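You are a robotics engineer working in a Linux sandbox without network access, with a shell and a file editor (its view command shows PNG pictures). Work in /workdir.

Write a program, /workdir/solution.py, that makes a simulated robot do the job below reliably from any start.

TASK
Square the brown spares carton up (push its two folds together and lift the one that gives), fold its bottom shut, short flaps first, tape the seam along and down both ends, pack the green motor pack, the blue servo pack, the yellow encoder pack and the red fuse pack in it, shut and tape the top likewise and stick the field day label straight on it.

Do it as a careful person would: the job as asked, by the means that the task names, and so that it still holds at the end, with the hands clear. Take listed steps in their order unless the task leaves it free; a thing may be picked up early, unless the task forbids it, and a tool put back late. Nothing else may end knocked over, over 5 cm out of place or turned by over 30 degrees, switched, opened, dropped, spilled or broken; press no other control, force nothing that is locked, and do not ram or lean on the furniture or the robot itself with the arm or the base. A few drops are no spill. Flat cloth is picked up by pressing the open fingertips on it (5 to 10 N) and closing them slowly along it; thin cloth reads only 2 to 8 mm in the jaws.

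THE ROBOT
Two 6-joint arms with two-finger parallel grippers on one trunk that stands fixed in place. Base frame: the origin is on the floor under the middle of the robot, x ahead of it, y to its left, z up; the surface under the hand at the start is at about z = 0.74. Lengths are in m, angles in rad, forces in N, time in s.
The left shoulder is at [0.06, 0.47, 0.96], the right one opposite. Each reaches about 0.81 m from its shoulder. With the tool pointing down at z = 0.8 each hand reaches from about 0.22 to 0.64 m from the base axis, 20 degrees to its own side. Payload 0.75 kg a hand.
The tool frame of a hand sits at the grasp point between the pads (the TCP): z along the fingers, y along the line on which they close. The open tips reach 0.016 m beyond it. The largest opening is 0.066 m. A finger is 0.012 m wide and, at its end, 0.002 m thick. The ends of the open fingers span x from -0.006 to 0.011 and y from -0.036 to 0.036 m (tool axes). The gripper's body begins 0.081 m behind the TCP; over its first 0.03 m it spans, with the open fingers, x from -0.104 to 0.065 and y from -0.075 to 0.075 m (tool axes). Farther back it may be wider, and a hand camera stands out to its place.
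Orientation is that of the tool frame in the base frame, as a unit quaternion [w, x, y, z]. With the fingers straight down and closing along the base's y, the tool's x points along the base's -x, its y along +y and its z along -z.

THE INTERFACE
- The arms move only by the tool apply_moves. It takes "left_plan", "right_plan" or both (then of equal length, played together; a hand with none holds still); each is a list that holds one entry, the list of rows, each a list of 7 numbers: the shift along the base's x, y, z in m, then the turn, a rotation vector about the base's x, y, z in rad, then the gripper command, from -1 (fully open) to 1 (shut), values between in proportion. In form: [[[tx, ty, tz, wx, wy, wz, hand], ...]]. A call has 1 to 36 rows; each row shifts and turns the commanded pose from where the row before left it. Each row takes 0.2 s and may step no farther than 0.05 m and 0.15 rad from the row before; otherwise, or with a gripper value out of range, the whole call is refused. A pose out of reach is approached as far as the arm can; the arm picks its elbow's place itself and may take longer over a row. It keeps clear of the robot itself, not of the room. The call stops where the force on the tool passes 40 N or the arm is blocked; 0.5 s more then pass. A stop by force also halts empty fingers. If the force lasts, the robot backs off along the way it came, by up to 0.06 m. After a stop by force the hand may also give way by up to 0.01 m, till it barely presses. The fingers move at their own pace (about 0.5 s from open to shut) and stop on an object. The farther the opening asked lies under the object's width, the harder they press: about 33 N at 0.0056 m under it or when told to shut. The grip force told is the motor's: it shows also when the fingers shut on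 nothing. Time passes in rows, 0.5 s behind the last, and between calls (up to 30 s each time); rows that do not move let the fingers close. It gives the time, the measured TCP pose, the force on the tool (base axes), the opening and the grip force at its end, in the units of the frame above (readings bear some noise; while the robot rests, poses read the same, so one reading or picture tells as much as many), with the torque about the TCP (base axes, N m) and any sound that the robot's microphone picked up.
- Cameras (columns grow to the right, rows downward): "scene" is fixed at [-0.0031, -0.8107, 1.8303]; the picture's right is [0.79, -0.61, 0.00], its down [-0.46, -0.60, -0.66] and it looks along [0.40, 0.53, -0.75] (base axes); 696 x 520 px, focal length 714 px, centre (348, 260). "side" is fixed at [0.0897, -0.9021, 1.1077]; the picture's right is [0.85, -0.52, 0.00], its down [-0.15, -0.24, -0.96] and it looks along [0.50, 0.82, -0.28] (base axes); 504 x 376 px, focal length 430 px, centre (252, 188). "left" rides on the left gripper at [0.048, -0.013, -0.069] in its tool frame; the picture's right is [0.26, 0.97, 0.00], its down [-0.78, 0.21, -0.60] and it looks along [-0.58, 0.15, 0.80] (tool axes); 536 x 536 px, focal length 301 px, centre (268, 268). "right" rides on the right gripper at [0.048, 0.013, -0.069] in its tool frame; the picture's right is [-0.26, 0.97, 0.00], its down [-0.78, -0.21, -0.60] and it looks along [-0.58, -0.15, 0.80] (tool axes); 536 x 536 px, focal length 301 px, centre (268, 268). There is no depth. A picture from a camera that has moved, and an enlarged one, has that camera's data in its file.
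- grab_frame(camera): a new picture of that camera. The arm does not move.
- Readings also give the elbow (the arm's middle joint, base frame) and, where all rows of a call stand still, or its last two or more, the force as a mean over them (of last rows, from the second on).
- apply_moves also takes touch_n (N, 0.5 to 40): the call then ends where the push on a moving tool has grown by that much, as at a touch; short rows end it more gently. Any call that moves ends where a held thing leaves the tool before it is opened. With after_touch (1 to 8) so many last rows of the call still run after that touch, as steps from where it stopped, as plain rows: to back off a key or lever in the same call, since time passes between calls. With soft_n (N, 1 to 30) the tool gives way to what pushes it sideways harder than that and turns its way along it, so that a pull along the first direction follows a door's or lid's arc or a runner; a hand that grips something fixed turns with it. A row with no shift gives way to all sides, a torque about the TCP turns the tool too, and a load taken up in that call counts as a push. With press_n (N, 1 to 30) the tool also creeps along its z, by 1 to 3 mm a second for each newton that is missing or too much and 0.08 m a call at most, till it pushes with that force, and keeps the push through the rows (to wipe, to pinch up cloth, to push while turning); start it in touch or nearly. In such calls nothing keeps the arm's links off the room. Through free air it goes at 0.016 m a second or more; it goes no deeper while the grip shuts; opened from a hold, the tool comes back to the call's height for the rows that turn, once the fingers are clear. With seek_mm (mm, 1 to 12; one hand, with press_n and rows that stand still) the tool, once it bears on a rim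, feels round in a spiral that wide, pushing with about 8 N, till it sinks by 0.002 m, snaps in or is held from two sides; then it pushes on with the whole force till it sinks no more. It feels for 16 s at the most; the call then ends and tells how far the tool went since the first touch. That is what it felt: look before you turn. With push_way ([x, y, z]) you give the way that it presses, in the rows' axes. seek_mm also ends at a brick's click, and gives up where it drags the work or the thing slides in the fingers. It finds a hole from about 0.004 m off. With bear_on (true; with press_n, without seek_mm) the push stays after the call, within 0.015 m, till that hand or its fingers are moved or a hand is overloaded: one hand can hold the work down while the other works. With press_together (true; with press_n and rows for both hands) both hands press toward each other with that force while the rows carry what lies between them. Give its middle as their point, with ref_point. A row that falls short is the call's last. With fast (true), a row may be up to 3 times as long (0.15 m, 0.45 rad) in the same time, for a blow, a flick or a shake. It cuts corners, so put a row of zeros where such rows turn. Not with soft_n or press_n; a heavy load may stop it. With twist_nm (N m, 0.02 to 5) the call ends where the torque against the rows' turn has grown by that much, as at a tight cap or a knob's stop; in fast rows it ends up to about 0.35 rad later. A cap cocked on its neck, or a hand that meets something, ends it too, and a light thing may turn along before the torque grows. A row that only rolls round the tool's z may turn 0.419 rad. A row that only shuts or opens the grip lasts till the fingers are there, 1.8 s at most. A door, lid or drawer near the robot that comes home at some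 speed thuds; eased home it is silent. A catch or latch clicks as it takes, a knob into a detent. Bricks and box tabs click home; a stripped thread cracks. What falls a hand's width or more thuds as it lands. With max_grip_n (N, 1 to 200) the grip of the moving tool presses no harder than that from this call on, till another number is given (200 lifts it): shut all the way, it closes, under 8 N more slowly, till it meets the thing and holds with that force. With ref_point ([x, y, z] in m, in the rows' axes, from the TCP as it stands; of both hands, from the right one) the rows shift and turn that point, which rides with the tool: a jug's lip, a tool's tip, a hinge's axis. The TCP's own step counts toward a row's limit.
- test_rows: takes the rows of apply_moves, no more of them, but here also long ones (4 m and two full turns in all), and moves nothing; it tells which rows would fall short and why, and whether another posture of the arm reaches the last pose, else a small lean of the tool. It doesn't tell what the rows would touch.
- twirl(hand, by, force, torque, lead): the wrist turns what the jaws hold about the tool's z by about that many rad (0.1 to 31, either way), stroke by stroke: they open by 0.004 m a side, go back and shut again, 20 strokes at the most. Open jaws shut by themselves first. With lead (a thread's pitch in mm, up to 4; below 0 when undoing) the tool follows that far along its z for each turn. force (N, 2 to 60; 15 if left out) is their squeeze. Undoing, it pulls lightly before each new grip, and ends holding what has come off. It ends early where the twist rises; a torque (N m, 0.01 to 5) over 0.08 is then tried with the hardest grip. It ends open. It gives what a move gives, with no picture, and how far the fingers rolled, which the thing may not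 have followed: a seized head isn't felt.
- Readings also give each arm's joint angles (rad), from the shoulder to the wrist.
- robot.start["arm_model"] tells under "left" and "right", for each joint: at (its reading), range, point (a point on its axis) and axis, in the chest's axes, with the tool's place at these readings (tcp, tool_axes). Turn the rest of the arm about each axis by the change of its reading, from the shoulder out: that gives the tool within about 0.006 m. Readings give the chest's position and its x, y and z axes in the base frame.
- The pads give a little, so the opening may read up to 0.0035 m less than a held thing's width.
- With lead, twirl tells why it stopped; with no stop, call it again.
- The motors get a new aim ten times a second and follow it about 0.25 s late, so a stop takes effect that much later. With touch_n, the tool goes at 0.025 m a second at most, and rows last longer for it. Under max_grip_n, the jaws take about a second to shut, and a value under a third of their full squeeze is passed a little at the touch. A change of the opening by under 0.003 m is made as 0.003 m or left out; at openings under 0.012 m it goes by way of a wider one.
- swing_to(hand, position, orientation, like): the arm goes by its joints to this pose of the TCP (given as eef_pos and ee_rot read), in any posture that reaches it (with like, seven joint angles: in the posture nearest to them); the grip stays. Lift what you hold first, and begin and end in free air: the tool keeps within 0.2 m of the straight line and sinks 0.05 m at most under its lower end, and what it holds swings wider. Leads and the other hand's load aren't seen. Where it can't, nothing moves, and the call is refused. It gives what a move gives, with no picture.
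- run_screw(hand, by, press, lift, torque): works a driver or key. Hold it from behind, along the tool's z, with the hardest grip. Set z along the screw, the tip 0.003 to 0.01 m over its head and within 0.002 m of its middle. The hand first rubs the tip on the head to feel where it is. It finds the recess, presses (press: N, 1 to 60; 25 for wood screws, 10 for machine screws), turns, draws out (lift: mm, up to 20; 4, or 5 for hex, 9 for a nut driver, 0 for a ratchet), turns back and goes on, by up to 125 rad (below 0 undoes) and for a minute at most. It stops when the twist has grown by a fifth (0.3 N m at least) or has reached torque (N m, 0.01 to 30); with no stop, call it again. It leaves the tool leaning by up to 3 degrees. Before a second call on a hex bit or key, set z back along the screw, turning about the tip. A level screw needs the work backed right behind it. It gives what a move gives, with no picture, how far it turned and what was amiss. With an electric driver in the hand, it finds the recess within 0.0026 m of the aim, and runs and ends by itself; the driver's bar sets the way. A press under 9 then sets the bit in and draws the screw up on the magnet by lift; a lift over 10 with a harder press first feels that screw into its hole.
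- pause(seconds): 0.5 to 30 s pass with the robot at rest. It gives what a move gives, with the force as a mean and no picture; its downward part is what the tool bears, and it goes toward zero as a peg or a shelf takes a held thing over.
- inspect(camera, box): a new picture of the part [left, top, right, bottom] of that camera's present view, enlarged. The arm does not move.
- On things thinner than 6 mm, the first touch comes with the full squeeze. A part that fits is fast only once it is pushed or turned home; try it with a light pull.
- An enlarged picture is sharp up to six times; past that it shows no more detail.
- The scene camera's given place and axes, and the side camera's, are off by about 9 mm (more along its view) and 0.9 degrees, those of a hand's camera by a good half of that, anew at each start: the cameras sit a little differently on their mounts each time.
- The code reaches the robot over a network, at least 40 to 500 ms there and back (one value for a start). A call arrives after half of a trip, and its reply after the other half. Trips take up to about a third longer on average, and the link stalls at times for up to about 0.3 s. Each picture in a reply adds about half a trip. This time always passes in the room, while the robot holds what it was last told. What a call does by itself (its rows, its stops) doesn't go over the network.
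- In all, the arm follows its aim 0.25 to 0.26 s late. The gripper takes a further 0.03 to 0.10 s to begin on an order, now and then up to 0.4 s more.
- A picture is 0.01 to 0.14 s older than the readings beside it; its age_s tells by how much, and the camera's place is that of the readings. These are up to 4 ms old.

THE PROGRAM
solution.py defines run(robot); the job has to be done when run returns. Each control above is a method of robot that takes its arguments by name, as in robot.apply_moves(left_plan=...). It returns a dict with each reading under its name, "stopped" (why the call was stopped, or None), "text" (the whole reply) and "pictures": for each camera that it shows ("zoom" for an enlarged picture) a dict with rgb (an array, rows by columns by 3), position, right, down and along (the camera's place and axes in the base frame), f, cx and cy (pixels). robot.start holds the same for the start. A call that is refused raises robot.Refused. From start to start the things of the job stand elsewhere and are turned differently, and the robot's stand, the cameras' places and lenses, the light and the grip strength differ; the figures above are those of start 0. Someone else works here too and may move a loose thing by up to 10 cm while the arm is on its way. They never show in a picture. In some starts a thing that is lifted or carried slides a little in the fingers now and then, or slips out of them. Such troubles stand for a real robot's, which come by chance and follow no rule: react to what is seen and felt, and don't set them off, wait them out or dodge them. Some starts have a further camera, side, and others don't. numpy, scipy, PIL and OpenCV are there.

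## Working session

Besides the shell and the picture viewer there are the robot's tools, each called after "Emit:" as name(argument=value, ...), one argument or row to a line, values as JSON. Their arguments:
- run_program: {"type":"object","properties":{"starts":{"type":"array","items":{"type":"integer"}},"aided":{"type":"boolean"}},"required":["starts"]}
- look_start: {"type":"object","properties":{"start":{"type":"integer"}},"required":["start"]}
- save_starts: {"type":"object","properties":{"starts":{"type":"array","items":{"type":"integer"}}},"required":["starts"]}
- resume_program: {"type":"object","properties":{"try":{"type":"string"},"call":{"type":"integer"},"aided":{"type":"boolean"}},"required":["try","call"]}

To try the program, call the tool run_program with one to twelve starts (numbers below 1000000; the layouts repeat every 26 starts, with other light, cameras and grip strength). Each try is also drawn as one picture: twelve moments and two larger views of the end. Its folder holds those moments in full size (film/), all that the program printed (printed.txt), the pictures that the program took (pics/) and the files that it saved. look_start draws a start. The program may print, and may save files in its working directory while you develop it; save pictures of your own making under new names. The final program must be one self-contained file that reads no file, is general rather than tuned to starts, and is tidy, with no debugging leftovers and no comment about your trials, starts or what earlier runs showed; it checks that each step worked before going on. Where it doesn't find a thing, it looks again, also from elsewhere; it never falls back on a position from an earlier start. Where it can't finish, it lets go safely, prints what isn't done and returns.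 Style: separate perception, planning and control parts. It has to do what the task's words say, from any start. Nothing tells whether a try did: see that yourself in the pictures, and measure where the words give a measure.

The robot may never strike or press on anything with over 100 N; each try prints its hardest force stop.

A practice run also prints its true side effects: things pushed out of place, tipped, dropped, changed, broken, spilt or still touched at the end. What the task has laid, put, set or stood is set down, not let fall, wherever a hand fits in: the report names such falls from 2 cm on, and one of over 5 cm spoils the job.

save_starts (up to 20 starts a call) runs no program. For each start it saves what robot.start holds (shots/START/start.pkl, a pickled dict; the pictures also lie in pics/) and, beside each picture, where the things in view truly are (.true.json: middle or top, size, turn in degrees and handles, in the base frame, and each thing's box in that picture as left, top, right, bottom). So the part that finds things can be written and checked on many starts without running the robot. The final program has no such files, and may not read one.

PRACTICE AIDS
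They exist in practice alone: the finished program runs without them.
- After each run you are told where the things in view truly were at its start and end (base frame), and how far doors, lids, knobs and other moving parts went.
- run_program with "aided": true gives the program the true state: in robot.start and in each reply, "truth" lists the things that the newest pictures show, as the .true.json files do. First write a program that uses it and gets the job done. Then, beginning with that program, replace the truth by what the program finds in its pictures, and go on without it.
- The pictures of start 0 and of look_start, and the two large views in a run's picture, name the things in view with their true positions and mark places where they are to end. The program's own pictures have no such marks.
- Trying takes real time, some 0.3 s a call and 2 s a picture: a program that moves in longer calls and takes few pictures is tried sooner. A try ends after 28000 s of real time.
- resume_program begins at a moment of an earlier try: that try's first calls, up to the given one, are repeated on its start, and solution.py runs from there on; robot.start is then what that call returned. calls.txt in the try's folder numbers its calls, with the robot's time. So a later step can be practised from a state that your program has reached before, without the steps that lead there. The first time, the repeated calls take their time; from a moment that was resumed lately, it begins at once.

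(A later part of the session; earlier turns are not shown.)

```bash
cd /workdir; ls; ls src exp cal; wc -l src/*; cat mk.sh dry.py
```

```text
__pycache__
ba1.py
ba2.py
ba3.py
ba4.py
cal
dry.py
exp
fit2.py
fit3.py
fit4.py
fitk.py
k2.py
k3.py
kin.py
lib.py
mk.sh
mont.py
pics
runs
shots
sm.sh
solution.py
src
src_old
start0
summ.py
t_ik.py
v
cal:
25.pkl
4.pkl

exp:
e1.py
e10.py
e11.py
e12.py
e13.py
e14.py
e15.py
e16.py
e17.py
e18.py
e19.py
e2.py
e20.py
e21.py
e22.py
e3.py
e4.py
e5.py
e6.py
e7.py
e8.py
e9.py

src:
a_geom.py
b_view.py
c_rig.py
y_dev.py
  192 src/a_geom.py
   40 src/b_view.py
  156 src/c_rig.py
  175 src/y_dev.py
  563 total
#!/bin/bash
# mk.sh exp/file.py : dev build
cd /workdir; cat src/[a-x]_*.py src/y_dev.py $1 > solution.py; python3 -m py_compile solution.py
"""dry.py START|RUNDIR:CALL : runs solution.py against a kinematics-only stand-in."""
import sys,os,pickle,json,glob,runpy,io,contextlib,traceback
import numpy as np
from scipy.spatial.transform import Rotation
G=runpy.run_path('/workdir/solution.py')
class Fake:
    class Refused(Exception): pass
    def __init__(s,arg):
        if ':' in arg:
            d,n=arg.split(':'); d=glob.glob('/workdir/runs/%s*'%d)[0]; st=int(d.split('start')[1].split('_')[0])%26
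            s.start=pickle.load(open('/workdir/shots/%d/start.pkl'%st,'rb')); T={}
            for l in open(d+'/recs.jsonl'):
                r=json.loads(l)
                if r['n']>int(n): break
                s.start.update(r['read'])
                for t in r['truth'] or []: T[t['name']]=t
        else:
            st=int(arg); s.start=pickle.load(open('/workdir/shots/%d/start.pkl'%st,'rb')); T={}
            for f in glob.glob('/workdir/shots/%d/pics/*.true.json'%st):
                for t in json.load(open(f))['things']: T[t['name']]=t
        s.start['truth']=list(T.values()); s.start['dry']=True; s.r=dict(s.start)
        s.m={h:G['ArmModel'](s.start['arm_model'][h],np.array(s.start['chest position'])) for h in ('left','right')}
    def _set(s,h,P,q):
        x,y,z,w=Rotation.from_matrix(P.R).as_quat(); s.r[h+'_eef_pos']=list(P.p); s.r[h+'_ee_rot']=[w,x,y,z]
        s.r[h+'_joint angles']=list(np.insert(q,2,0))
    def apply_moves(s,**k):
        s.r=dict(s.r)
        for h in s.m:
            if h+'_plan' not in k: continue
            w,x,y,z=s.r[h+'_ee_rot']; P=G['Pose'](s.r[h+'_eef_pos'],Rotation.from_quat([x,y,z,w]).as_matrix())
            q=np.delete(s.r[h+'_joint angles'],2)
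            for row in k[h+'_plan'][0]:
                assert np.linalg.norm(row[:3])<=0.05 and np.linalg.norm(row[3:6])<=0.15,row
                P=G['Pose'](P.p+row[:3],G['from_rotvec'](row[3:6])@P.R); q2=s.m[h].follow([P],q)[0]
                if np.abs(q2-q).max()>0.5: print('!! jump',h,q.round(2),q2.round(2),file=sys.stderr)
                q=q2; s.r[h+'_finger_gap']=(1-row[6])*0.033
            s._set(h,P,q)
        s.r['time_s']+=0.5+0.2*len(next(v for a,v in k.items() if a.endswith('_plan'))[0])
        return s.r
    def swing_to(s,hand,position,orientation,like=None):
        s.r=dict(s.r); w,x,y,z=orientation; s._set(hand,G['Pose'](position,Rotation.from_quat([x,y,z,w]).as_matrix()),np.delete(like,2)); return s.r
    def pause(s,**k): return s.r
    def grab_frame(s,camera): return {'pictures':{camera:s.start['pictures'][camera]},'stopped':None}
    def inspect(s,camera,box): return {'pictures':{'zoom':s.start['pictures'][camera]},'stopped':None}
os.makedirs('/tmp/dry',exist_ok=True); os.chdir('/tmp/dry')
f=Fake(sys.argv[1]); buf=io.StringIO()
try:
    with contextlib.redirect_stdout(buf if len(sys.argv)<3 else sys.stdout): G['run'](f)
    print('dry ok, t=%.0f'%f.r['time_s'])
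except Exception:
    print(buf.getvalue()[-400:]); print(''.join(l for l in traceback.format_exc().splitlines(True) if not l.strip().startswith(('~','^')))[-1200:])
```

```bash
cd /workdir; cat src/a_geom.py src/b_view.py
```

```text
import math

import cv2
import numpy as np
from scipy.optimize import least_squares
from scipy.spatial.transform import Rotation

# ======================================================================
# Geometry
# ======================================================================

X, Y, Z = np.eye(3)
SIDES = ("left", "right")
rad = math.radians


def vec(*values):
    return np.array(values, float)


def unit(v):
    v = np.asarray(v, float)
    return v / np.linalg.norm(v)


def norm(v):
    return float(np.linalg.norm(v))


def turn(axis, angle):
    return Rotation.from_rotvec(unit(axis) * angle).as_matrix()


def from_rotvec(w):
    return Rotation.from_rotvec(w).as_matrix()


def to_rotvec(R):
    return Rotation.from_matrix(R).as_rotvec()


def wrap(angle, period=2 * math.pi):
    return (angle + period / 2) % period - period / 2


def heading(angle):
    return vec(math.cos(angle), math.sin(angle), 0.0)


def bearing(v):
    return math.atan2(v[1], v[0])


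def axes_zy(z, y):
    """The rotation with this z axis whose y axis lies nearest to y."""
    z = unit(z)
    y = unit(np.asarray(y, float) - z * np.dot(y, z))
    return np.column_stack([np.cross(y, z), y, z])


def axes_zx(z, x):
    """The rotation with this z axis whose x axis lies nearest to x."""
    return axes_zy(z, np.cross(z, x))


class Pose:
    """A rigid frame: origin p and axes R. As a goal for a hand it may carry a force and a moment to exert."""

    def __init__(self, p=(0, 0, 0), R=None, load=None):
        self.p = np.array(p, float)
        self.R = np.eye(3) if R is None else np.array(R, float)
        self.load = np.zeros(6) if load is None else load

    def __mul__(self, other):
        return Pose(self.p + self.R @ other.p, self.R @ other.R)

    def __call__(self, points):
        return np.asarray(points, float) @ self.R.T + self.p

    def inv(self):
        return Pose(-self.R.T @ self.p, self.R.T)

    def shifted(self, d):
        return Pose(self.p + d, self.R, self.load)

    def pushing(self, force, point=None):
        arm = np.zeros(3) if point is None else point - self.p
        return Pose(self.p, self.R, self.load + np.r_[force, np.cross(arm, force)])

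    def slack(self):
        return Pose(self.p, self.R)

    def turned(self, R, about=None):
        about = self.p if about is None else about
        return Pose(about + R @ (self.p - about), R @ self.R)

    def toward(self, other, s):
        w = to_rotvec(other.R @ self.R.T)
        return Pose(self.p + s * (other.p - self.p), from_rotvec(s * w) @ self.R,
                    self.load + s * (other.load - self.load))

    def gap(self, other):
        return norm(other.p - self.p), norm(to_rotvec(other.R @ self.R.T))

    @property
    def yaw(self):
        return bearing(self.R[:, 0])


def flat_pose(x, y, z, yaw):
    return Pose((x, y, z), turn(Z, yaw))


# How the soft joints behave, from the shoulder to the wrist.
JOINT_STIFFNESS = vec(75, 190, 150, 44, 42, 10)  # N m/rad
JOINT_FRICTION = vec(2.5, 11, 8, 3.5, 4, 4) / 1000  # rad that a moving joint trails by
JOINT_SAG = vec(0, 2.7, 2.7, 10, 6, 2) / 1000  # rad for each N m of the arm's own weight


class ArmModel:
    """Kinematics of one arm, from the joint axes that the robot reports."""

    def __init__(self, model, chest):
        used = [i for i, a in enumerate(model["axis"]) if norm(a) > 0.5]
        self.used = used
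        self.at = np.array(model["at"])[used]
        self.limits = np.array(model["range"])[used]
        self.points = np.array(model["point"])[used] + chest
        self.axes = np.array([unit(model["axis"][i]) for i in used])
        axes = np.array(model["tool_axes"]).T
        self.tool = Pose(np.array(model["tcp"]) + chest, axes_zy(axes[:, 2], axes[:, 1]))
        self.shoulder = self.points[1]
        self.upper = norm(self.points[2] - self.points[1])
        self.fore = norm(self.points[4] - self.points[2])
        self.hand = norm(self.tool.p - self.points[4])
        self.zero = self.chain(np.zeros(6))
        rise = self.zero[1][2] - self.shoulder
        self.crook = math.atan2(rise[0], rise[2])

    def chain(self, q):
        """The tool's pose, a point on each joint's axis, and the axes."""
        move, points, axes = Pose(), [], []
        for point, axis, change in zip(self.points, self.axes, q - self.at):
            points.append(move(point))
            axes.append(move.R @ axis)
            R = from_rotvec(axis * change)
            move = move * Pose(point - R @ point, R)
        return move * self.tool, np.array(points), np.array(axes)

    def solve(self, pose):
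        """Both wrist postures that reach the pose with the elbow up; limits are not applied."""
        d = pose.p - self.hand * pose.R[:, 2] - self.shoulder
        reach = norm(d)
        if not 0.1 < reach < self.upper + self.fore - 1e-4:
            return []
        lift = math.acos((self.upper ** 2 + reach ** 2 - self.fore ** 2) / (2 * self.upper * reach))
        drop = math.acos((self.fore ** 2 + reach ** 2 - self.upper ** 2) / (2 * self.fore * reach))
        slope, swing = math.asin(d[2] / reach), bearing(d)
        q2 = math.pi / 2 - self.crook - slope - lift
        q3 = math.pi / 2 - (slope - drop) - q2
        tool0, _, axes0 = self.zero
        rest = (turn(Z, swing) @ turn(Y, q2 + q3)).T @ pose.R @ tool0.R.T
        bend = math.acos(min(1.0, max(-1.0, rest[2, 2])))
        first, last = math.atan2(rest[1, 2], rest[0, 2]), math.atan2(rest[2, 1], -rest[2, 0])
        s1, s4, s6 = np.sign(axes0[[0, 3, 5], 2])
        return [vec(s1 * swing, q2, q3, s4 * wrap(first + flip), sign * bend, s6 * wrap(last + flip))
                for flip, sign in ((0.0, 1), (math.pi, -1))]

    def room(self, q):
        """How far (rad) the nearest joint is from its limit."""
        return float(min((q - self.limits[:, 0]).min(), (self.limits[:, 1] - q).min()))

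    def follow(self, poses, q):
        """Joint angles along a run of near poses, starting from q; None where one is out of reach."""
        track = []
        for pose in poses:
            options = [q + wrap(s - q) for s in self.solve(pose)]
            if not options:
                return None
            q = min(options, key=lambda s: np.abs(s - q).max())
            track.append(q)
        return np.array(track)

    def give(self, q, load):
        """How far beyond q the joints have to aim to bear the arm's weight and exert the load."""
        tool, points, axes = self.chain(q)
        weight = np.zeros(6)
        for mass, centre, n in ((0.8, points[1:3].mean(0), 2), (0.75, points[[2, 4]].mean(0), 3),
                                (0.75, points[4] + 0.09 * tool.R[:, 2], 6)):
            weight[:n] += (np.cross(centre - points[:n], -9.81 * mass * Z) * axes[:n]).sum(1)
        torque = ((np.cross(tool.p - points, load[:3]) + load[3:]) * axes).sum(1)
        return torque / JOINT_STIFFNESS - JOINT_SAG * weight


# ======================================================================
# Perception: pictures
# ======================================================================


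class View:
    """A picture with its camera: pose has x to the picture's right, y down and z along the view."""

    def __init__(self, picture, pose=None):
        self.rgb = np.ascontiguousarray(picture["rgb"], np.uint8)
        self.f = float(picture["f"])
        self.centre = vec(picture["cx"], picture["cy"]) - 0.5
        self.given = Pose(picture["position"], axes_zx(picture["along"], picture["right"]))
        self.pose = self.given if pose is None else pose
        self.size = vec(self.rgb.shape[1], self.rgb.shape[0])

    def project(self, points):
        local = self.pose.inv()(points)
        return self.centre + self.f * local[..., :2] / np.maximum(local[..., 2:], 1e-3)

    def rays(self, pixels):
        flat = (np.asarray(pixels, float) - self.centre) / self.f
        return np.concatenate([flat, np.ones(flat.shape[:-1] + (1,))], -1) @ self.pose.R.T

    def on_level(self, pixels, z):
        rays = self.rays(pixels)
        return self.pose.p + rays * (z - self.pose.p[2]) / rays[..., 2:]

    def sample(self, points, image=None):
        """The picture's values where it shows these points (an array of rows by columns by 3)."""
        pixels = self.project(points).astype(np.float32)
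        return cv2.remap(self.rgb if image is None else image, pixels, None, cv2.INTER_LINEAR)


def grid(frame, half_x, half_y, step):
    """Points on a frame's xy plane, laid out as a picture: x to the right, y upward."""
    x, y = np.meshgrid(np.arange(-half_x, half_x + step / 2, step), np.arange(half_y, -half_y - step / 2, -step))
    return frame(np.dstack([x, y, np.zeros_like(x)]))
```

```bash
cd /workdir; cat src/c_rig.py src/y_dev.py
```

```text
# ======================================================================
# Control: moving the arms
# ======================================================================

MAX_GAP = 0.066
ROW_TIME = 0.2


class Trouble(Exception):
    """A step could not be done or did not pass its check."""


class Arm:
    """One arm: turns true tool poses into commands that make up for its offsets, sag and friction."""

    def __init__(self, side, start):
        self.side = side
        self.model = ArmModel(start["arm_model"][side], np.array(start["chest position"], float))
        self.offsets = np.zeros(6)  # true joint angles less the readings
        self.jaws = -1.0
        self.update(start)
        self.hold()

    def update(self, reply):
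        w, x, y, z = reply[self.side + "_ee_rot"]
        self.reported = Pose(reply[self.side + "_eef_pos"], Rotation.from_quat([x, y, z, w]).as_matrix())
        self.read = np.array(reply[self.side + "_joint angles"], float)[self.model.used]
        self.force = np.array(reply[self.side + "_ft_force"], float)
        self.gap = float(reply[self.side + "_finger_gap"])

    @property
    def q(self):
        return self.read + self.offsets

    @property
    def pose(self):
        return self.model.chain(self.q)[0]

    def hold(self):
        """Take over the robot's own state after a stop: it aims at where it stands."""
        self.aim, self.sent, self.wanted = self.pose, self.reported, self.read
        self.lead, self.trim = np.zeros(6), np.zeros(6)

    def track(self, poses):
        track = self.model.follow(poses, self.q)
        if track is None or min(self.model.room(q - self.offsets) for q in track) < 0.01:
            raise Trouble("a move of the %s arm is out of reach" % self.side)
        return track

    def row(self, pose, q):
        wanted = q - self.offsets + self.model.give(q, pose.load) + self.trim
        self.lead = np.clip(self.lead + 10 * (wanted - self.wanted), -JOINT_FRICTION, JOINT_FRICTION)
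        command = self.model.chain(wanted + self.lead)[0]
        step = np.r_[command.p - self.sent.p, to_rotvec(command.R @ self.sent.R.T)]
        step[:3] *= min(1.0, 0.0495 / max(norm(step[:3]), 1e-9))
        step[3:] *= min(1.0, 0.149 / max(norm(step[3:]), 1e-9))
        self.sent = Pose(self.sent.p + step[:3], from_rotvec(step[3:]) @ self.sent.R)
        self.aim, self.wanted = pose, wanted
        return [float(v) for v in step] + [self.jaws]

    def posture(self, pose):
        """The joint angles for a pose that are nearest the present ones and clear of the limits."""
        options = [q for q in self.model.solve(pose) if self.model.room(q - self.offsets) > 0.03]
        if not options:
            raise Trouble("a pose of the %s arm is out of reach" % self.side)
        return min(options, key=lambda q: np.abs(q - self.q).max() + 3 * (q[4] < 0))


class Rig:
    """Both arms. Goals are true tool poses, given as {side: pose or list of poses}."""

    def __init__(self, robot):
        self.robot = robot
        self.arms = {s: Arm(s, robot.start) for s in SIDES}

    def __getitem__(self, side):
        return self.arms[side]

    def note(self, reply):
        for arm in self.arms.values():
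            arm.update(reply)
        return reply

    def take_over(self, side):
        """Tell the arm a whole pose once, so that its aim is known from here on."""
        arm = self[side]
        pose = arm.model.chain(arm.read)[0]
        x, y, z, w = Rotation.from_matrix(pose.R).as_quat()
        like = np.zeros(7)
        like[arm.model.used] = arm.read
        self.note(self.robot.swing_to(hand=side, position=pose.p.tolist(), orientation=[w, x, y, z],
                                      like=like.tolist()))
        arm.hold()
        arm.sent = pose

    def play(self, paths, **options):
        """Send each hand's poses, one a row. Returns why the robot stopped, or None."""
        tracks = {s: list(zip(poses, self[s].track(poses))) for s, poses in paths.items()}
        for first in range(0, max(len(t) for t in tracks.values()), 36):
            plans = {s + "_plan": [[self[s].row(*step) for step in t[first:first + 36]]] for s, t in tracks.items()}
            reply = self.note(self.robot.apply_moves(**plans, **options))
            if reply["stopped"]:
                for side in tracks:
                    self[side].hold()
                return reply["stopped"]
        return None

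    def go(self, paths, speed=0.15, spin=0.6, jaws=None, **options):
        """Move through waypoints along straight lines; the hands reach their n-th waypoints together."""
        for side, gap in (jaws or {}).items():
            self[side].jaws = float(np.clip(1 - 2 * gap / MAX_GAP, -1, 1))
        paths = {s: [self[s].aim] + (p if isinstance(p, list) else [p]) for s, p in paths.items()}
        legs = max(len(p) for p in paths.values()) - 1
        paths = {s: p + [p[-1]] * (legs + 1 - len(p)) for s, p in paths.items()}
        steps = {s: [] for s in paths}
        for i in range(legs):
            seconds = 0.0
            for s, p in paths.items():
                distance, angle = p[i].gap(p[i + 1])
                seconds = max(seconds, distance / speed, angle / spin, norm(p[i + 1].load - p[i].load) / 20)
                if distance > 0.05:
                    self[s].trim = np.zeros(6)
            rows = max(1, math.ceil(seconds / ROW_TIME - 1e-6))
            for s, p in paths.items():
                steps[s] += [p[i].toward(p[i + 1], k / rows) for k in range(1, rows + 1)]
        return self.play(steps, **options)

    def set_jaws(self, gaps, **options):
        return self.go({s: self[s].aim for s in gaps}, jaws=gaps, **options)

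    def settle(self, sides, tolerance=0.0015, tries=2):
        """In free air, bring the hands onto their aims by making up for what the joints still miss."""
        for _ in range(tries):
            late = [self[s] for s in sides if self[s].pose.gap(self[s].aim)[0] > tolerance]
            for arm in late:
                arm.trim = arm.trim + np.clip(arm.track([arm.aim])[0] - arm.q, -0.03, 0.03)
            if late:
                self.play({arm.side: [arm.aim] for arm in late})

    def swing(self, goals, speed=0.2, spin=0.6):
        """Go to the poses along straight lines in joint space."""
        ends = {s: (self[s].track([self[s].aim])[0], self[s].posture(g)) for s, g in goals.items()}
        rows = 1
        for s, (a, b) in ends.items():
            self[s].trim = np.zeros(6)
            probe = [self[s].model.chain(a + (b - a) * k / 12)[0] for k in range(13)]
            for u, v in zip(probe, probe[1:]):
                distance, angle = u.gap(v)
                rows = max(rows, math.ceil(12 * max(distance / speed, angle / spin) / ROW_TIME))
        return self.play({s: [self[s].model.chain(a + (b - a) * k / rows)[0] for k in range(1, rows)] + [goals[s]]
                          for s, (a, b) in ends.items()})

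    def pause(self, seconds):
        self.note(self.robot.pause(seconds=seconds))


# ---------------------------------------------------------------- development helpers
import pickle, json, os
np.set_printoptions(precision=4, suppress=True, linewidth=170)


class Tap:
    """Wraps the robot; logs every call and keeps the newest truth."""
    def __init__(self, robot):
        self._r = robot; self.start = robot.start; self.Refused = robot.Refused
        self.truth = {}; self.n = 0; self.k = 0; self.rig = None; self.last = robot.start; self.log = open('log.txt', 'w'); self.recs = []
        self._take(robot.start)
    def _take(self, r):
        self.fresh = set()
        for t in r.get('truth') or []:
            k = t['name'].replace('brown spares ', ''); self.truth[k] = t; self.fresh.add(k)
        if 'left_eef_pos' in r: self.last = r
    def __getattr__(self, name):
        f = getattr(self._r, name)
        def call(**k):
            r = f(**k); self.n += 1; self._take(r)
            o = {a: b for a, b in k.items() if not a.endswith('_plan')}
            n = [(a[0], len(b[0])) for a, b in k.items() if a.endswith('_plan')]
            s = '%d %s %s %s t=%s stop=%s' % (self.n, name, n, o, self.last.get('time_s'), r.get('stopped'))
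            if 'left_eef_pos' in r:
                for h in SIDES:
                    s += ' | %s p%s f%s m%s g%s/%s' % (h[0], r[h + '_eef_pos'], r[h + '_ft_force'], r[h + '_moment'], r[h + '_finger_gap'], r[h + '_finger_force'])
                extra = [l for l in r['text'].split('\n') if not l.startswith(('left', 'right', 'time_s', 'chest', 'truth'))]
                if extra: s += ' || ' + '; '.join(extra)[:300]
            self.log.write(s + '\n'); self.log.flush()
            pics = {c: {a: (b.tolist() if hasattr(b, 'tolist') else b) for a, b in p.items() if a != 'rgb'} for c, p in (r.get('pictures') or {}).items()}
            with open('recs.jsonl', 'a') as fo:
                fo.write(json.dumps({'n': self.n, 'who': ''.join(a for a, b in n), 'call': name, 'opts': str(o), 'pics': pics, 'truth': r.get('truth'), 'stop': r.get('stopped'),
                                     'arm': {h: dict(aim=[a.aim.p.tolist(), a.aim.R.tolist(), a.aim.load.tolist()], sent=[a.sent.p.tolist(), a.sent.R.tolist()], jaws=a.jaws, **{k: getattr(a, k).tolist() for k in ('wanted', 'lead', 'trim', 'offsets')}) for h, a in self.rig.arms.items()} if self.rig else None,
                                     'read': {a: b for a, b in self.last.items() if a.startswith(('left_', 'right_', 'time_s'))}}) + '\n')
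            return r
        return call


def show(rig, tag='', sides=SIDES):
    s = tag
    for h in sides:
        m = rig[h].pose; a = rig[h].aim
        s += ' |%s p%s e%s r%s f%s g%.1f' % (h[0], m.p.round(3), ((m.p - a.p) * 1000).round(0), np.degrees(to_rotvec(m.R @ a.R.T)).round(0), rig[h].force.round(0), rig[h].gap * 1000)
    print(s)


def cstate(tap, tag=''):
    T = tap.truth; s = tag
    if 'carton' in T and 'carton' in tap.fresh:
        c = T['carton']; s += ' body %s y%s t%s' % (c['centre'], c['yaw'], c['tilt'])
    if 'carton inside' in T: s += ' in %s y%s' % (T['carton inside']['top'], T['carton inside']['yaw'])
    for k in sorted(T):
        if 'now' in T[k] and k in tap.fresh:
            s += ' %s=%d' % (''.join(w[0] for w in k.split()[1:3]), T[k]['now'])
    print(s)


def snap(tap, name, cam='scene', centre=None, size=0.5):
    """Saves a picture, enlarged about a point if one is given."""
    if centre is None:
        p = tap.grab_frame(camera=cam)['pictures'][cam]
    else:
        c = tap.cams[cam]; d = np.array(centre) - c['position']; z = d @ c['along']
        u, v = c['cx'] + c['f'] * (d @ c['right']) / z, c['cy'] + c['f'] * (d @ c['down']) / z
        W, H = 2 * c['cx'], 2 * c['cy']; w = min(W, c['f'] * size / z) / 2; h = w * H / W
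        u = min(max(u, w), W - w); v = min(max(v, h), H - h)
        p = tap.inspect(camera=cam, box=[int(u - w), int(v - h), int(u + w), int(v + h)])['pictures']['zoom']
    im = np.ascontiguousarray(p['rgb'][..., ::-1]); im = (255 * (im / 255.) ** 0.75).astype(np.uint8)
    cv2.putText(im, name, (5, 20), 0, 0.7, (0, 255, 255), 2)
    tap.k += 1
    cv2.imwrite('s_%03d_%s.png' % (tap.k, name), im)
    return p


def begin(robot, frm=None, usecal=True):
    """frm = 'RUN:CALL' when resuming."""
    import glob
    recs = []
    if frm:
        d, n = frm.split(':'); d = glob.glob('/workdir/runs/%s*' % d)[0]; n = int(n)
        first = pickle.load(open(d + '/first.pkl', 'rb')) if glob.glob(d + '/first.pkl') else pickle.load(open('/workdir/shots/%d/start.pkl' % int(d.split('start')[1]), 'rb'))
        recs = [r for r in map(json.loads, open(d + '/recs.jsonl')) if r['n'] <= n]
        for k, v in list(recs[-1]['read'].items()) + list(first.items()): robot.start.setdefault(k, v)
    else:
        first = robot.start
    pickle.dump(first, open('first.pkl', 'wb'))
    with open('recs.jsonl', 'w') as fo:
        for r in recs: fo.write(json.dumps(r) + '\n')
    tap = Tap(robot); rig = tap.rig = Rig(tap); tap.cams = first['pictures']; tap.first = first
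    if frm:
        tap.n = n; now = tap.truth; tap.truth = {}; tap._take({'truth': first.get('truth')})
        for r in recs: tap._take(r)
        tap.truth.update(now)
        r = [r for r in recs if r['call'] in ('apply_moves', 'swing_to')][-1]
        for h in SIDES:
            a = rig[h]
            if 'arm' in r:
                o = r['arm'][h]; a.jaws = o['jaws']; a.offsets = np.array(o['offsets']); a.sent = Pose(*o['sent']); a.aim = Pose(o['aim'][0], o['aim'][1], np.array(o['aim'][2]))
                for k in ('wanted', 'lead', 'trim'): setattr(a, k, np.array(o[k]))
                if r['stop'] and h[0] in r.get('who', 'lr'): a.hold()
            else: a.jaws = r['aim'][h][2]
    tap.st = int((d if frm else os.getcwd()).split('start')[-1].split('_')[0]) if 'start' in (d if frm else os.getcwd()) else 25
    if (not frm or 'arm' not in r) and usecal:
        x = pickle.load(open('/workdir/cal/%d.pkl' % tap.st, 'rb'))['x']
        for h, k in (('left', 0), ('right', 12)): rig[h].offsets = x[k:k + 6].copy(); rig.take_over(h)
    return tap, rig


def at(R,tip,p): return Pose(np.array(p)-R@np.array(tip,float),R)
def body(tap):
    T=tap.truth['carton inside']; y=rad(T['yaw']); R=turn(Z,y)
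    return Pose(vec(T['top'][0],T['top'][1],0.74)+R@vec(0,0.045,0),R)
TIP=vec(0.0025,0,0.016)
def down(yaw): return axes_zy(-Z,heading(yaw))
CAM_P = {'left': vec(0.048, -0.013, -0.069), 'right': vec(0.048, 0.013, -0.069)}
CAM_A = {'left': unit(vec(-0.58, 0.15, 0.80)), 'right': unit(vec(-0.58, -0.15, 0.80))}
def hsnap(tap, name, side, centre, size):
    """Hand camera, enlarged about a point."""
    c = tap.grab_frame(camera=side)['pictures'][side]; tap.cams = dict(tap.cams); tap.cams[side] = c
    return snap(tap, name, side, centre, size)


def dev_look(rig, side, eye, target, floor=0.80):
    """The reachable tool pose that puts the camera at eye looking at target, with the hand highest."""
    a = unit(np.array(target) - eye); A = axes_zx(vec(-0.25, CAM_A[side][1] * 0.3, 0.97), X); best = None; now = rig[side].q; m = rig[side].model
    for k in range(36):
        R = turn(a, rad(10 * k)) @ axes_zx(a, vec(1, 0.1, 0.01)) @ A.T; P = Pose(eye - R @ CAM_P[side], R)
        low = P(np.array([[0, .036, .016], [0, -.036, .016], [-.104, 0, -.1], [0, .075, -.08], [0, -.075, -.08], [-.104, 0, -.15], [0, 0, -.22]]))[:, 2].min()
        for q in m.solve(P):
            if m.room(q) > 0.1 and q[4] > 0.1 and low > floor:
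                c = np.abs(q - now).max()
                if best is None or c < best[0]: best = c, P
    return best[1]


def tr(tap, name, key='centre'):
    return np.array(tap.truth['carton ' + name][key], float)
def box(tap):
    """Standing carton from truth: origin on the table under its middle, x across (away from robot), y along (to the left)."""
    T = tap.truth['carton inside']; return flat_pose(T['top'][0], T['top'][1], 0.74, wrap(rad(T['yaw'] + 90), math.pi))
def flaps(tap, end):
    return ' '.join('%s=%s%s' % (w[0], tap.truth['carton %s %s flap' % (w, end)]['now'], '' if 'carton %s %s flap' % (w, end) in tap.fresh else '?') for w in ('left', 'right', 'front', 'back') if 'carton %s %s flap' % (w, end) in tap.truth)


def cview(tap, side, centre=None, size=0.3):
    """Calibrated hand-camera view (dev calibration file)."""
    c = pickle.load(open('/workdir/cal/%d.pkl' % tap.st, 'rb')); k = 12 * SIDES.index(side); x = c['x']
    P = tap.rig[side].pose * Pose(*c['mount'][side]) * Pose(x[k + 6:k + 9], from_rotvec(x[k + 9:k + 12]))
    v = View(tap.grab_frame(camera=side)['pictures'][side], P)
    if centre is not None:
        u = v.project(np.array(centre)); w = min(268, v.f * size / 2 / norm(centre - P.p)); u = np.clip(u, w, 536 - w)
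        z = View(tap.inspect(camera=side, box=[int(u[0] - w), int(u[1] - w), int(u[0] + w), int(u[1] + w)])['pictures']['zoom'])
        z.pose = P * v.given.inv() * z.given; v = z
    tap.k += 1; pickle.dump(dict(rgb=v.rgb, f=v.f, centre=v.centre, p=v.pose.p, R=v.pose.R), open('v_%03d.pkl' % tap.k, 'wb'))
    return v
def save(tap, name, rgb):
    im = np.ascontiguousarray(rgb[..., ::-1]); cv2.putText(im, name, (5, 20), 0, 0.7, (0, 255, 255), 2); tap.k += 1
    cv2.imwrite('s_%03d_%s.png' % (tap.k, name), im)
def loadv(fn):
    d = pickle.load(open(fn, 'rb')); v = View.__new__(View); v.rgb = d['rgb']; v.f = d['f']; v.centre = d['centre']; v.pose = Pose(d['p'], d['R']); v.size = vec(*v.rgb.shape[1::-1]); return v


ROLLER = vec(0.149, -0.0525, 0)
def grasp(beta, u=-0.04, k=-1):
    b = rad(beta); return Pose((u, -0.018, -0.008), axes_zx(vec(math.sin(b), 0, -math.cos(b)), k * vec(math.cos(b), 0, math.sin(b))))
def gun(p, al, t=Y):
    a = rad(al); u = -math.cos(a) * t - math.sin(a) * Z; v = -math.sin(a) * t + math.cos(a) * Z
    return at(np.column_stack([u, v, np.cross(u, v)]), ROLLER, p)
def gunstate(tap, g, tag=''):
    """In-hand error of the gun from truth."""
    a = tap.rig['right']; tap.grab_frame(camera='right'); t = tap.truth['red tape gun']; G = a.pose * g.inv()
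    c, h = G.inv()(np.array(t['centre'])), G.inv()(np.array(t['handles'][0])); d = c - h
    print(tag, 'gun c', (c * 1000).round(), 'pitch %.1f pry %.1f' % (math.degrees(math.atan2(d[2], d[0])), math.degrees(math.atan2(d[1], d[0]) - math.atan2(0.0173, 0.0937))), 'gap', a.gap, 'm', tap.last['right_moment'], 'f', a.force, '' if 'red tape gun' in tap.fresh else 'stale', tap.n)
```

```bash
cd /workdir; for e in 12 13 15 22 17 20 21; do echo "#### e$e"; cat exp/e$e.py; done
```

```text
#### e12
def run(robot):
    tap,rig=begin(robot,'017:70'); tip=vec(0,0,0.016); dry=robot.start.get('dry')
    B=body(tap); e=B.R[:,0]; ang=lambda: tap.truth['carton left wall']['now']
    def st(tag):
        print(tag,(B.inv()(rig.read('left')(tip))*1000).round(),(B.inv()(rig.read('right')(tip))*1000).round(),rig.force('left').round(),rig.force('right').round(),ang(),tap.truth['carton inside']['top'],tap.n)
    RL=rig.aim['left'].R; RR=rig.aim['right'].R
    def L(F): return rig.leaning('left',at(RL,tip,B((-0.110,0,-0.004))),e*F-Z*7)
    def Rr(th,F,dz=0):
        t=rad(th); R=turn(B.R[:,1],-rad(min(th,60)*0.3))@RR
        return rig.leaning('right',at(R,tip,B((0.106+0.15*math.cos(t),0,0.003+0.15*math.sin(t)+dz))),-e*F)
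    rig.go({'right':rig.aim['right'].shifted(Z*0.006)},speed=0.03); st('up')
    rig.go({'left':L(4),'right':Rr(2,3)},speed=0.04); st('touch')
    rig.go({'left':L(14),'right':Rr(2,14)},speed=0.04); st('push')
    for th,F in ((8,14),(15,10),(30,6),(50,4),(70,3),(90,3)):
        rig.go({'left':L(F),'right':Rr(th,F)},speed=0.05); st(th)
        if th in (30,90): snap(tap,'th%d'%th,'side',B((0.08,0,0.07)),0.45)
    a=rig.aim['right']
    rig.go({'right':a.shifted(e*0.08)},speed=0.06); st('free'); tap.pause(seconds=3); st('3s'); snap(tap,'free','side',B((0.08,0,0.07)),0.45)
#### e13
def run(robot):
    tap,rig=begin(robot,'021:80'); tip=vec(0,0,0.016); dry=robot.start.get('dry')
    B=body(tap); e=B.R[:,0]; ang=lambda: tap.truth['carton right wall']['now']
    def st(tag):
        print(tag,(B.inv()(rig.read('right')(tip))*1000).round(),rig.force('right').round(),ang(),tap.truth['carton inside']['top'],tap.truth['carton inside']['yaw'],tap.n)
    RR=rig.aim['right'].R; print(rig.aim['right'](tip),B.inv()(rig.aim['right'](tip)))
    def Rr(th,dr=0,dx=0):
        t=rad(th); return at(RR,tip,B((0.104+dx+(0.15+dr)*math.cos(t),0,0.005+(0.15+dr)*math.sin(t))))
    rig.go({'right':rig.aim['right'].shifted(-Z*0.014-e*0.006)},speed=0.03); st('press')
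    a=rig.aim['left']; rig.go({'left':[a.shifted(-e*0.02+Z*0.03),a.shifted(-e*0.16+Z*0.12)]}); st('left away')
    for top in (148,160,170):
        t0=93 if dry or top==148 else ang()
        if top>148:
            B=B if dry else body(tap)
            if t0<65: break
            rig.go({'right':[Rr(t0,0.03,-0.01),Rr(t0,-0.008,-0.01)]},speed=0.06); st('on')
        dx=0 if top==148 else -0.01
        rig.go({'right':[Rr(t,-0.012,dx) for t in np.linspace(t0,top,6)[1:]]},speed=0.06); st(top)
        snap(tap,'th%d'%top,'side',B((0.0,0,0.07)),0.45)
        rig.go({'right':[Rr(t,-0.012,dx) for t in np.linspace(top,90,6)[1:]]},speed=0.06); st('back')
        rig.go({'right':Rr(90,0.03,dx)},speed=0.06); st('free'); tap.pause(seconds=2); st('2s')
#### e15
def run(robot):
    tap,rig=begin(robot,'024:99'); dry=robot.start.get('dry'); tip=vec(0.0025,0,0.016)
    B=body(tap); e=B.R[:,0]; f=B.R[:,1]; c=B((0,0,0.079))
    sg={'left':-1,'right':1}
    def grip(s,c,R,out,F=0):
        pitch=rad(15)*max(0,R[2,2])
        P=at(R@axes_zx(-sg[s]*e-Z*math.tan(pitch),-Z),tip,c+R@(sg[s]*e*(0.1135+out)))
        return rig.leaning(s,P,-sg[s]*F*(R@e)) if F else P
    I=np.eye(3)
    rig.jaws={'left':-0.2,'right':-0.2}
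    rig.go({s:rig.aim[s].shifted(Z*(1.0-rig.aim[s].p[2])) for s in SIDES})
    rig.swing({s:grip(s,c+Z*0.14,I,0.03) for s in SIDES}); print([rig.joints(s) for s in SIDES])
    rig.go({s:grip(s,c,I,0.03) for s in SIDES}); show(rig)
    rig.go({s:[grip(s,c,I,0.003),grip(s,c,I,0,7)] for s in SIDES},speed=0.05); show(rig); cstate(tap)
    snap(tap,'clamp')
    c2=vec(0.43,-0.15,0.74+0.126)
    Rk=lambda k: turn(Z,(rad(-90)-B.yaw)*k)@turn(e,-rad(90)*k)
    rig.go({s:[grip(s,c+Z*0.07,I,0,7)]+[grip(s,(c+Z*0.07)*(1-k)+(c2+Z*0.03)*k,Rk(k),0,7) for k in np.linspace(0,1,7)[1:]] for s in SIDES},speed=0.08,spin=0.5); show(rig); cstate(tap)
    snap(tap,'turned')
    rig.go({s:grip(s,c2-Z*0.004,Rk(1),0,7) for s in SIDES},speed=0.04); show(rig); cstate(tap)
    rig.go({s:grip(s,c2-Z*0.004,Rk(1),0.03) for s in SIDES},speed=0.05); show(rig); cstate(tap)
    rig.go({s:grip(s,c2+Z*0.17,Rk(1),0.04) for s in SIDES}); print([rig.joints(s) for s in SIDES])
    snap(tap,'stand'); snap(tap,'stand','side'); print(tap.n)
    for k,t in tap.truth.items():
        if k.startswith('carton'): print(k,{a:b for a,b in t.items() if a in('centre','pivot','now','axis','top','yaw','tilt')})
#### e22
def run(robot):
    tap,rig=begin(robot,'028:129'); tip=vec(0.0025,0,0.016)
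    B=box(tap); ex,ey=B.R[:,0],B.R[:,1]; sg={'left':1,'right':-1}; H=0.173
    def st(tag):
        tap.grab_frame(camera='scene'); show(rig,tag); print('   ',flaps(tap,'bottom'),tap.truth['carton inside']['top'],tap.truth['carton inside']['yaw'],tap.truth['carton left wall']['now'],tap.n)
    def short(s,th,r=0.036,dz=0,F=0):
        t=rad(th); k=sg[s]; tilt=rad(33 if k>0 else 28)
        R=axes_zx(-k*ey*math.sin(tilt)-Z*math.cos(tilt),k*ey*math.cos(tilt)-Z*math.sin(tilt))
        return at(R,tip,B((0,k*(0.112-r*math.sin(t)+0.006*math.cos(t)),H+r*math.cos(t)+0.004*math.sin(t)+dz))).pushing(F*(-k*ey*math.cos(t)-Z*math.sin(t)))
    rig.go({s:short(s,55) for s in SIDES},jaws={s:0.02 for s in SIDES}); st('at')
    for top,hold in ((125,10),(150,3),(150,15)):
        rig.go({s:[short(s,t,F=8*min(1,(t-55)/50)) for t in np.linspace(55,top,6)[1:]] for s in SIDES},speed=0.04); st(str(top))
        rig.pause(hold); snap(tap,'short','side',B((0,0,0.22)),0.4)
        rig.go({s:[short(s,100),short(s,55)] for s in SIDES},speed=0.08); st('free')
    rig.pause(10); st('10s')
#### e17
def run(robot):
    tap,rig=begin(robot,'034:151'); tip=vec(0.0025,0,0.016)
    B=box(tap); ex,ey=B.R[:,0],B.R[:,1]; sg={'left':1,'right':-1}; H=0.177
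    def st(tag):
        tap.grab_frame(camera='scene'); show(rig,tag); print('   ',flaps(tap,'bottom'),tap.truth['carton inside']['top'],tap.truth['carton inside']['yaw'],tap.truth['carton left wall']['now'],tap.n)
    def tilted(s,tilt):
        k=sg[s]; return axes_zx(-k*ey*math.sin(tilt)-Z*math.cos(tilt),k*ey*math.cos(tilt)-Z*math.sin(tilt))
    def long(s,th,r=0.058,dz=0,F=0):
        t=rad(th); k=-sg[s]; R=tilted(s,rad(57 if s=='left' else 35))
        return at(R,tip,B((k*(0.077-r*math.sin(t)+0.010*math.cos(t)),0,H+r*math.cos(t)+0.006*math.sin(t)+dz))).pushing(F*(-k*ex*math.cos(t)-Z*math.sin(t)))
    rig.go({s:rig[s].aim.shifted(Z*0.09+ey*sg[s]*0.05) for s in SIDES},jaws={s:0.0 for s in SIDES})
    rig.go({s:long(s,-22,dz=0.06) for s in SIDES}); print([rig[s].q for s in SIDES]); show(rig)
    rig.go({s:long(s,-18) for s in SIDES}); st('at'); snap(tap,'at','scene',B((0,0,0.2)),0.6)
    a=-18
    for b in (20,45,70,90):
        rig.go({s:[long(s,t,F=6*min(1,max(0,t/53))) for t in np.linspace(a,b,4)[1:]] for s in SIDES},speed=0.05); st(str(b)); a=b
        if b==45 and tap.truth['carton front bottom flap']['now']<25 and not robot.start.get('dry'): return
        if b in (45,90): snap(tap,'long%d'%b,'scene',B((0,0,0.2)),0.6)
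    rig.go({s:long(s,90,F=9) for s in SIDES}); st('press'); rig.pause(2)
    rig.go({'left':[long('left',70),long('left',40),long('left',40,dz=0.04)]},speed=0.08); st('free'); snap(tap,'free','side',B((0,0,0.2)),0.6)
    R=tilted('left',rad(55)); P=lambda x,z: at(R,tip,B((x,0.04,H+z)))
    rig.go({'left':P(-0.018,0.09)},jaws={'left':0.066})
    rig.go({'left':[P(-0.018,0.03),P(0,0.006).pushing(-Z*15)]},speed=0.05); st('hold')
    rig.go({'right':long('right',90,dz=0.05)},speed=0.08); st('alone')
    snap(tap,'hold','scene',B((0,0,0.2)),0.6); snap(tap,'hold','side',B((0,0,0.2)),0.6)
#### e20
def run(robot):
    tap,rig=begin(robot,'029:144'); a=rig['right']
    G=flat_pose(0.544,-0.566,0.769,rad(10)); g=grasp(22,-0.035)
    rig.swing({'right':(G*g).shifted(Z*0.08)}); rig.set_jaws({'right':0.05}); rig.go({'right':(G*g).shifted(Z*0.04)}); rig.settle(['right'])
    rig.go({'right':G*g},speed=0.05); rig.set_jaws({'right':0}); gunstate(tap,g,'shut'); save(tap,'shut',cview(tap,'right').rgb)
    rig.go({'right':(G*g).shifted(Z*0.2)},speed=0.1); gunstate(tap,g,'up')
    P=gun((0.52,-0.52,0.86),80,heading(rad(135)))*g; q0=a.track([a.aim])[0]; q1=a.posture(P); print(q0,q1)
    for k in range(1,7):
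        rig.swing({'right':a.model.chain(q0+(q1-q0)*k/6)[0]},spin=0.4); gunstate(tap,g,k)
    save(tap,'upright',cview(tap,'right').rgb); snap(tap,'upright','scene',(0.47,-0.47,0.95),0.6)
#### e21
def run(robot):
    tap,rig=begin(robot,'031:166'); a=rig['right']
    g=(grasp(22,-0.035).inv()*Pose((0.013,-0.006,-0.003),turn(Y,rad(11.6)))).inv(); t=heading(rad(135)); p0=vec(0.52,-0.52,0.752)
    def P(s,h,al,F=(0,0,0)):
        G=gun(p0+t*s+Z*h,al,t); return (G*g).pushing(Z*4.5,G((0.025,0.005,0))).pushing(np.array(F,float),p0+t*s+Z*h)
    def st(tag,pic=True):
        G=a.pose*g.inv(); r=G(ROLLER)-p0; print(tag,'s %.0f h %.0f lat %.0f al %.1f'%(r@t*1000,r[2]*1000,r@np.cross(Z,t)*1000,math.degrees(math.atan2(-G.R[2,0],-G.R[:,0]@t))),end=' '); gunstate(tap,g)
        if pic: snap(tap,tag,'side',G(ROLLER)+Z*0.02-t*0.03,0.3)
    rig.go({'right':P(0,0.02,80)},speed=0.06); st('above',False)
    rig.go({'right':[P(0,0,80),P(0,0,80,-Z*6)]},speed=0.03); st('press')
    rig.go({'right':P(0.04,0,80,-Z*6)},speed=0.04); st('40',False)
    rig.go({'right':P(0.10,0,80,-Z*6)},speed=0.04); st('100'); snap(tap,'100','scene',p0+t*0.05,0.35)
    rig.go({'right':P(0.10,0.02,80)},speed=0.04); st('lift')
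    rig.go({'right':P(0.14,0.03,80)},speed=0.04); st('air'); snap(tap,'air','scene',p0+t*0.05,0.35)
```

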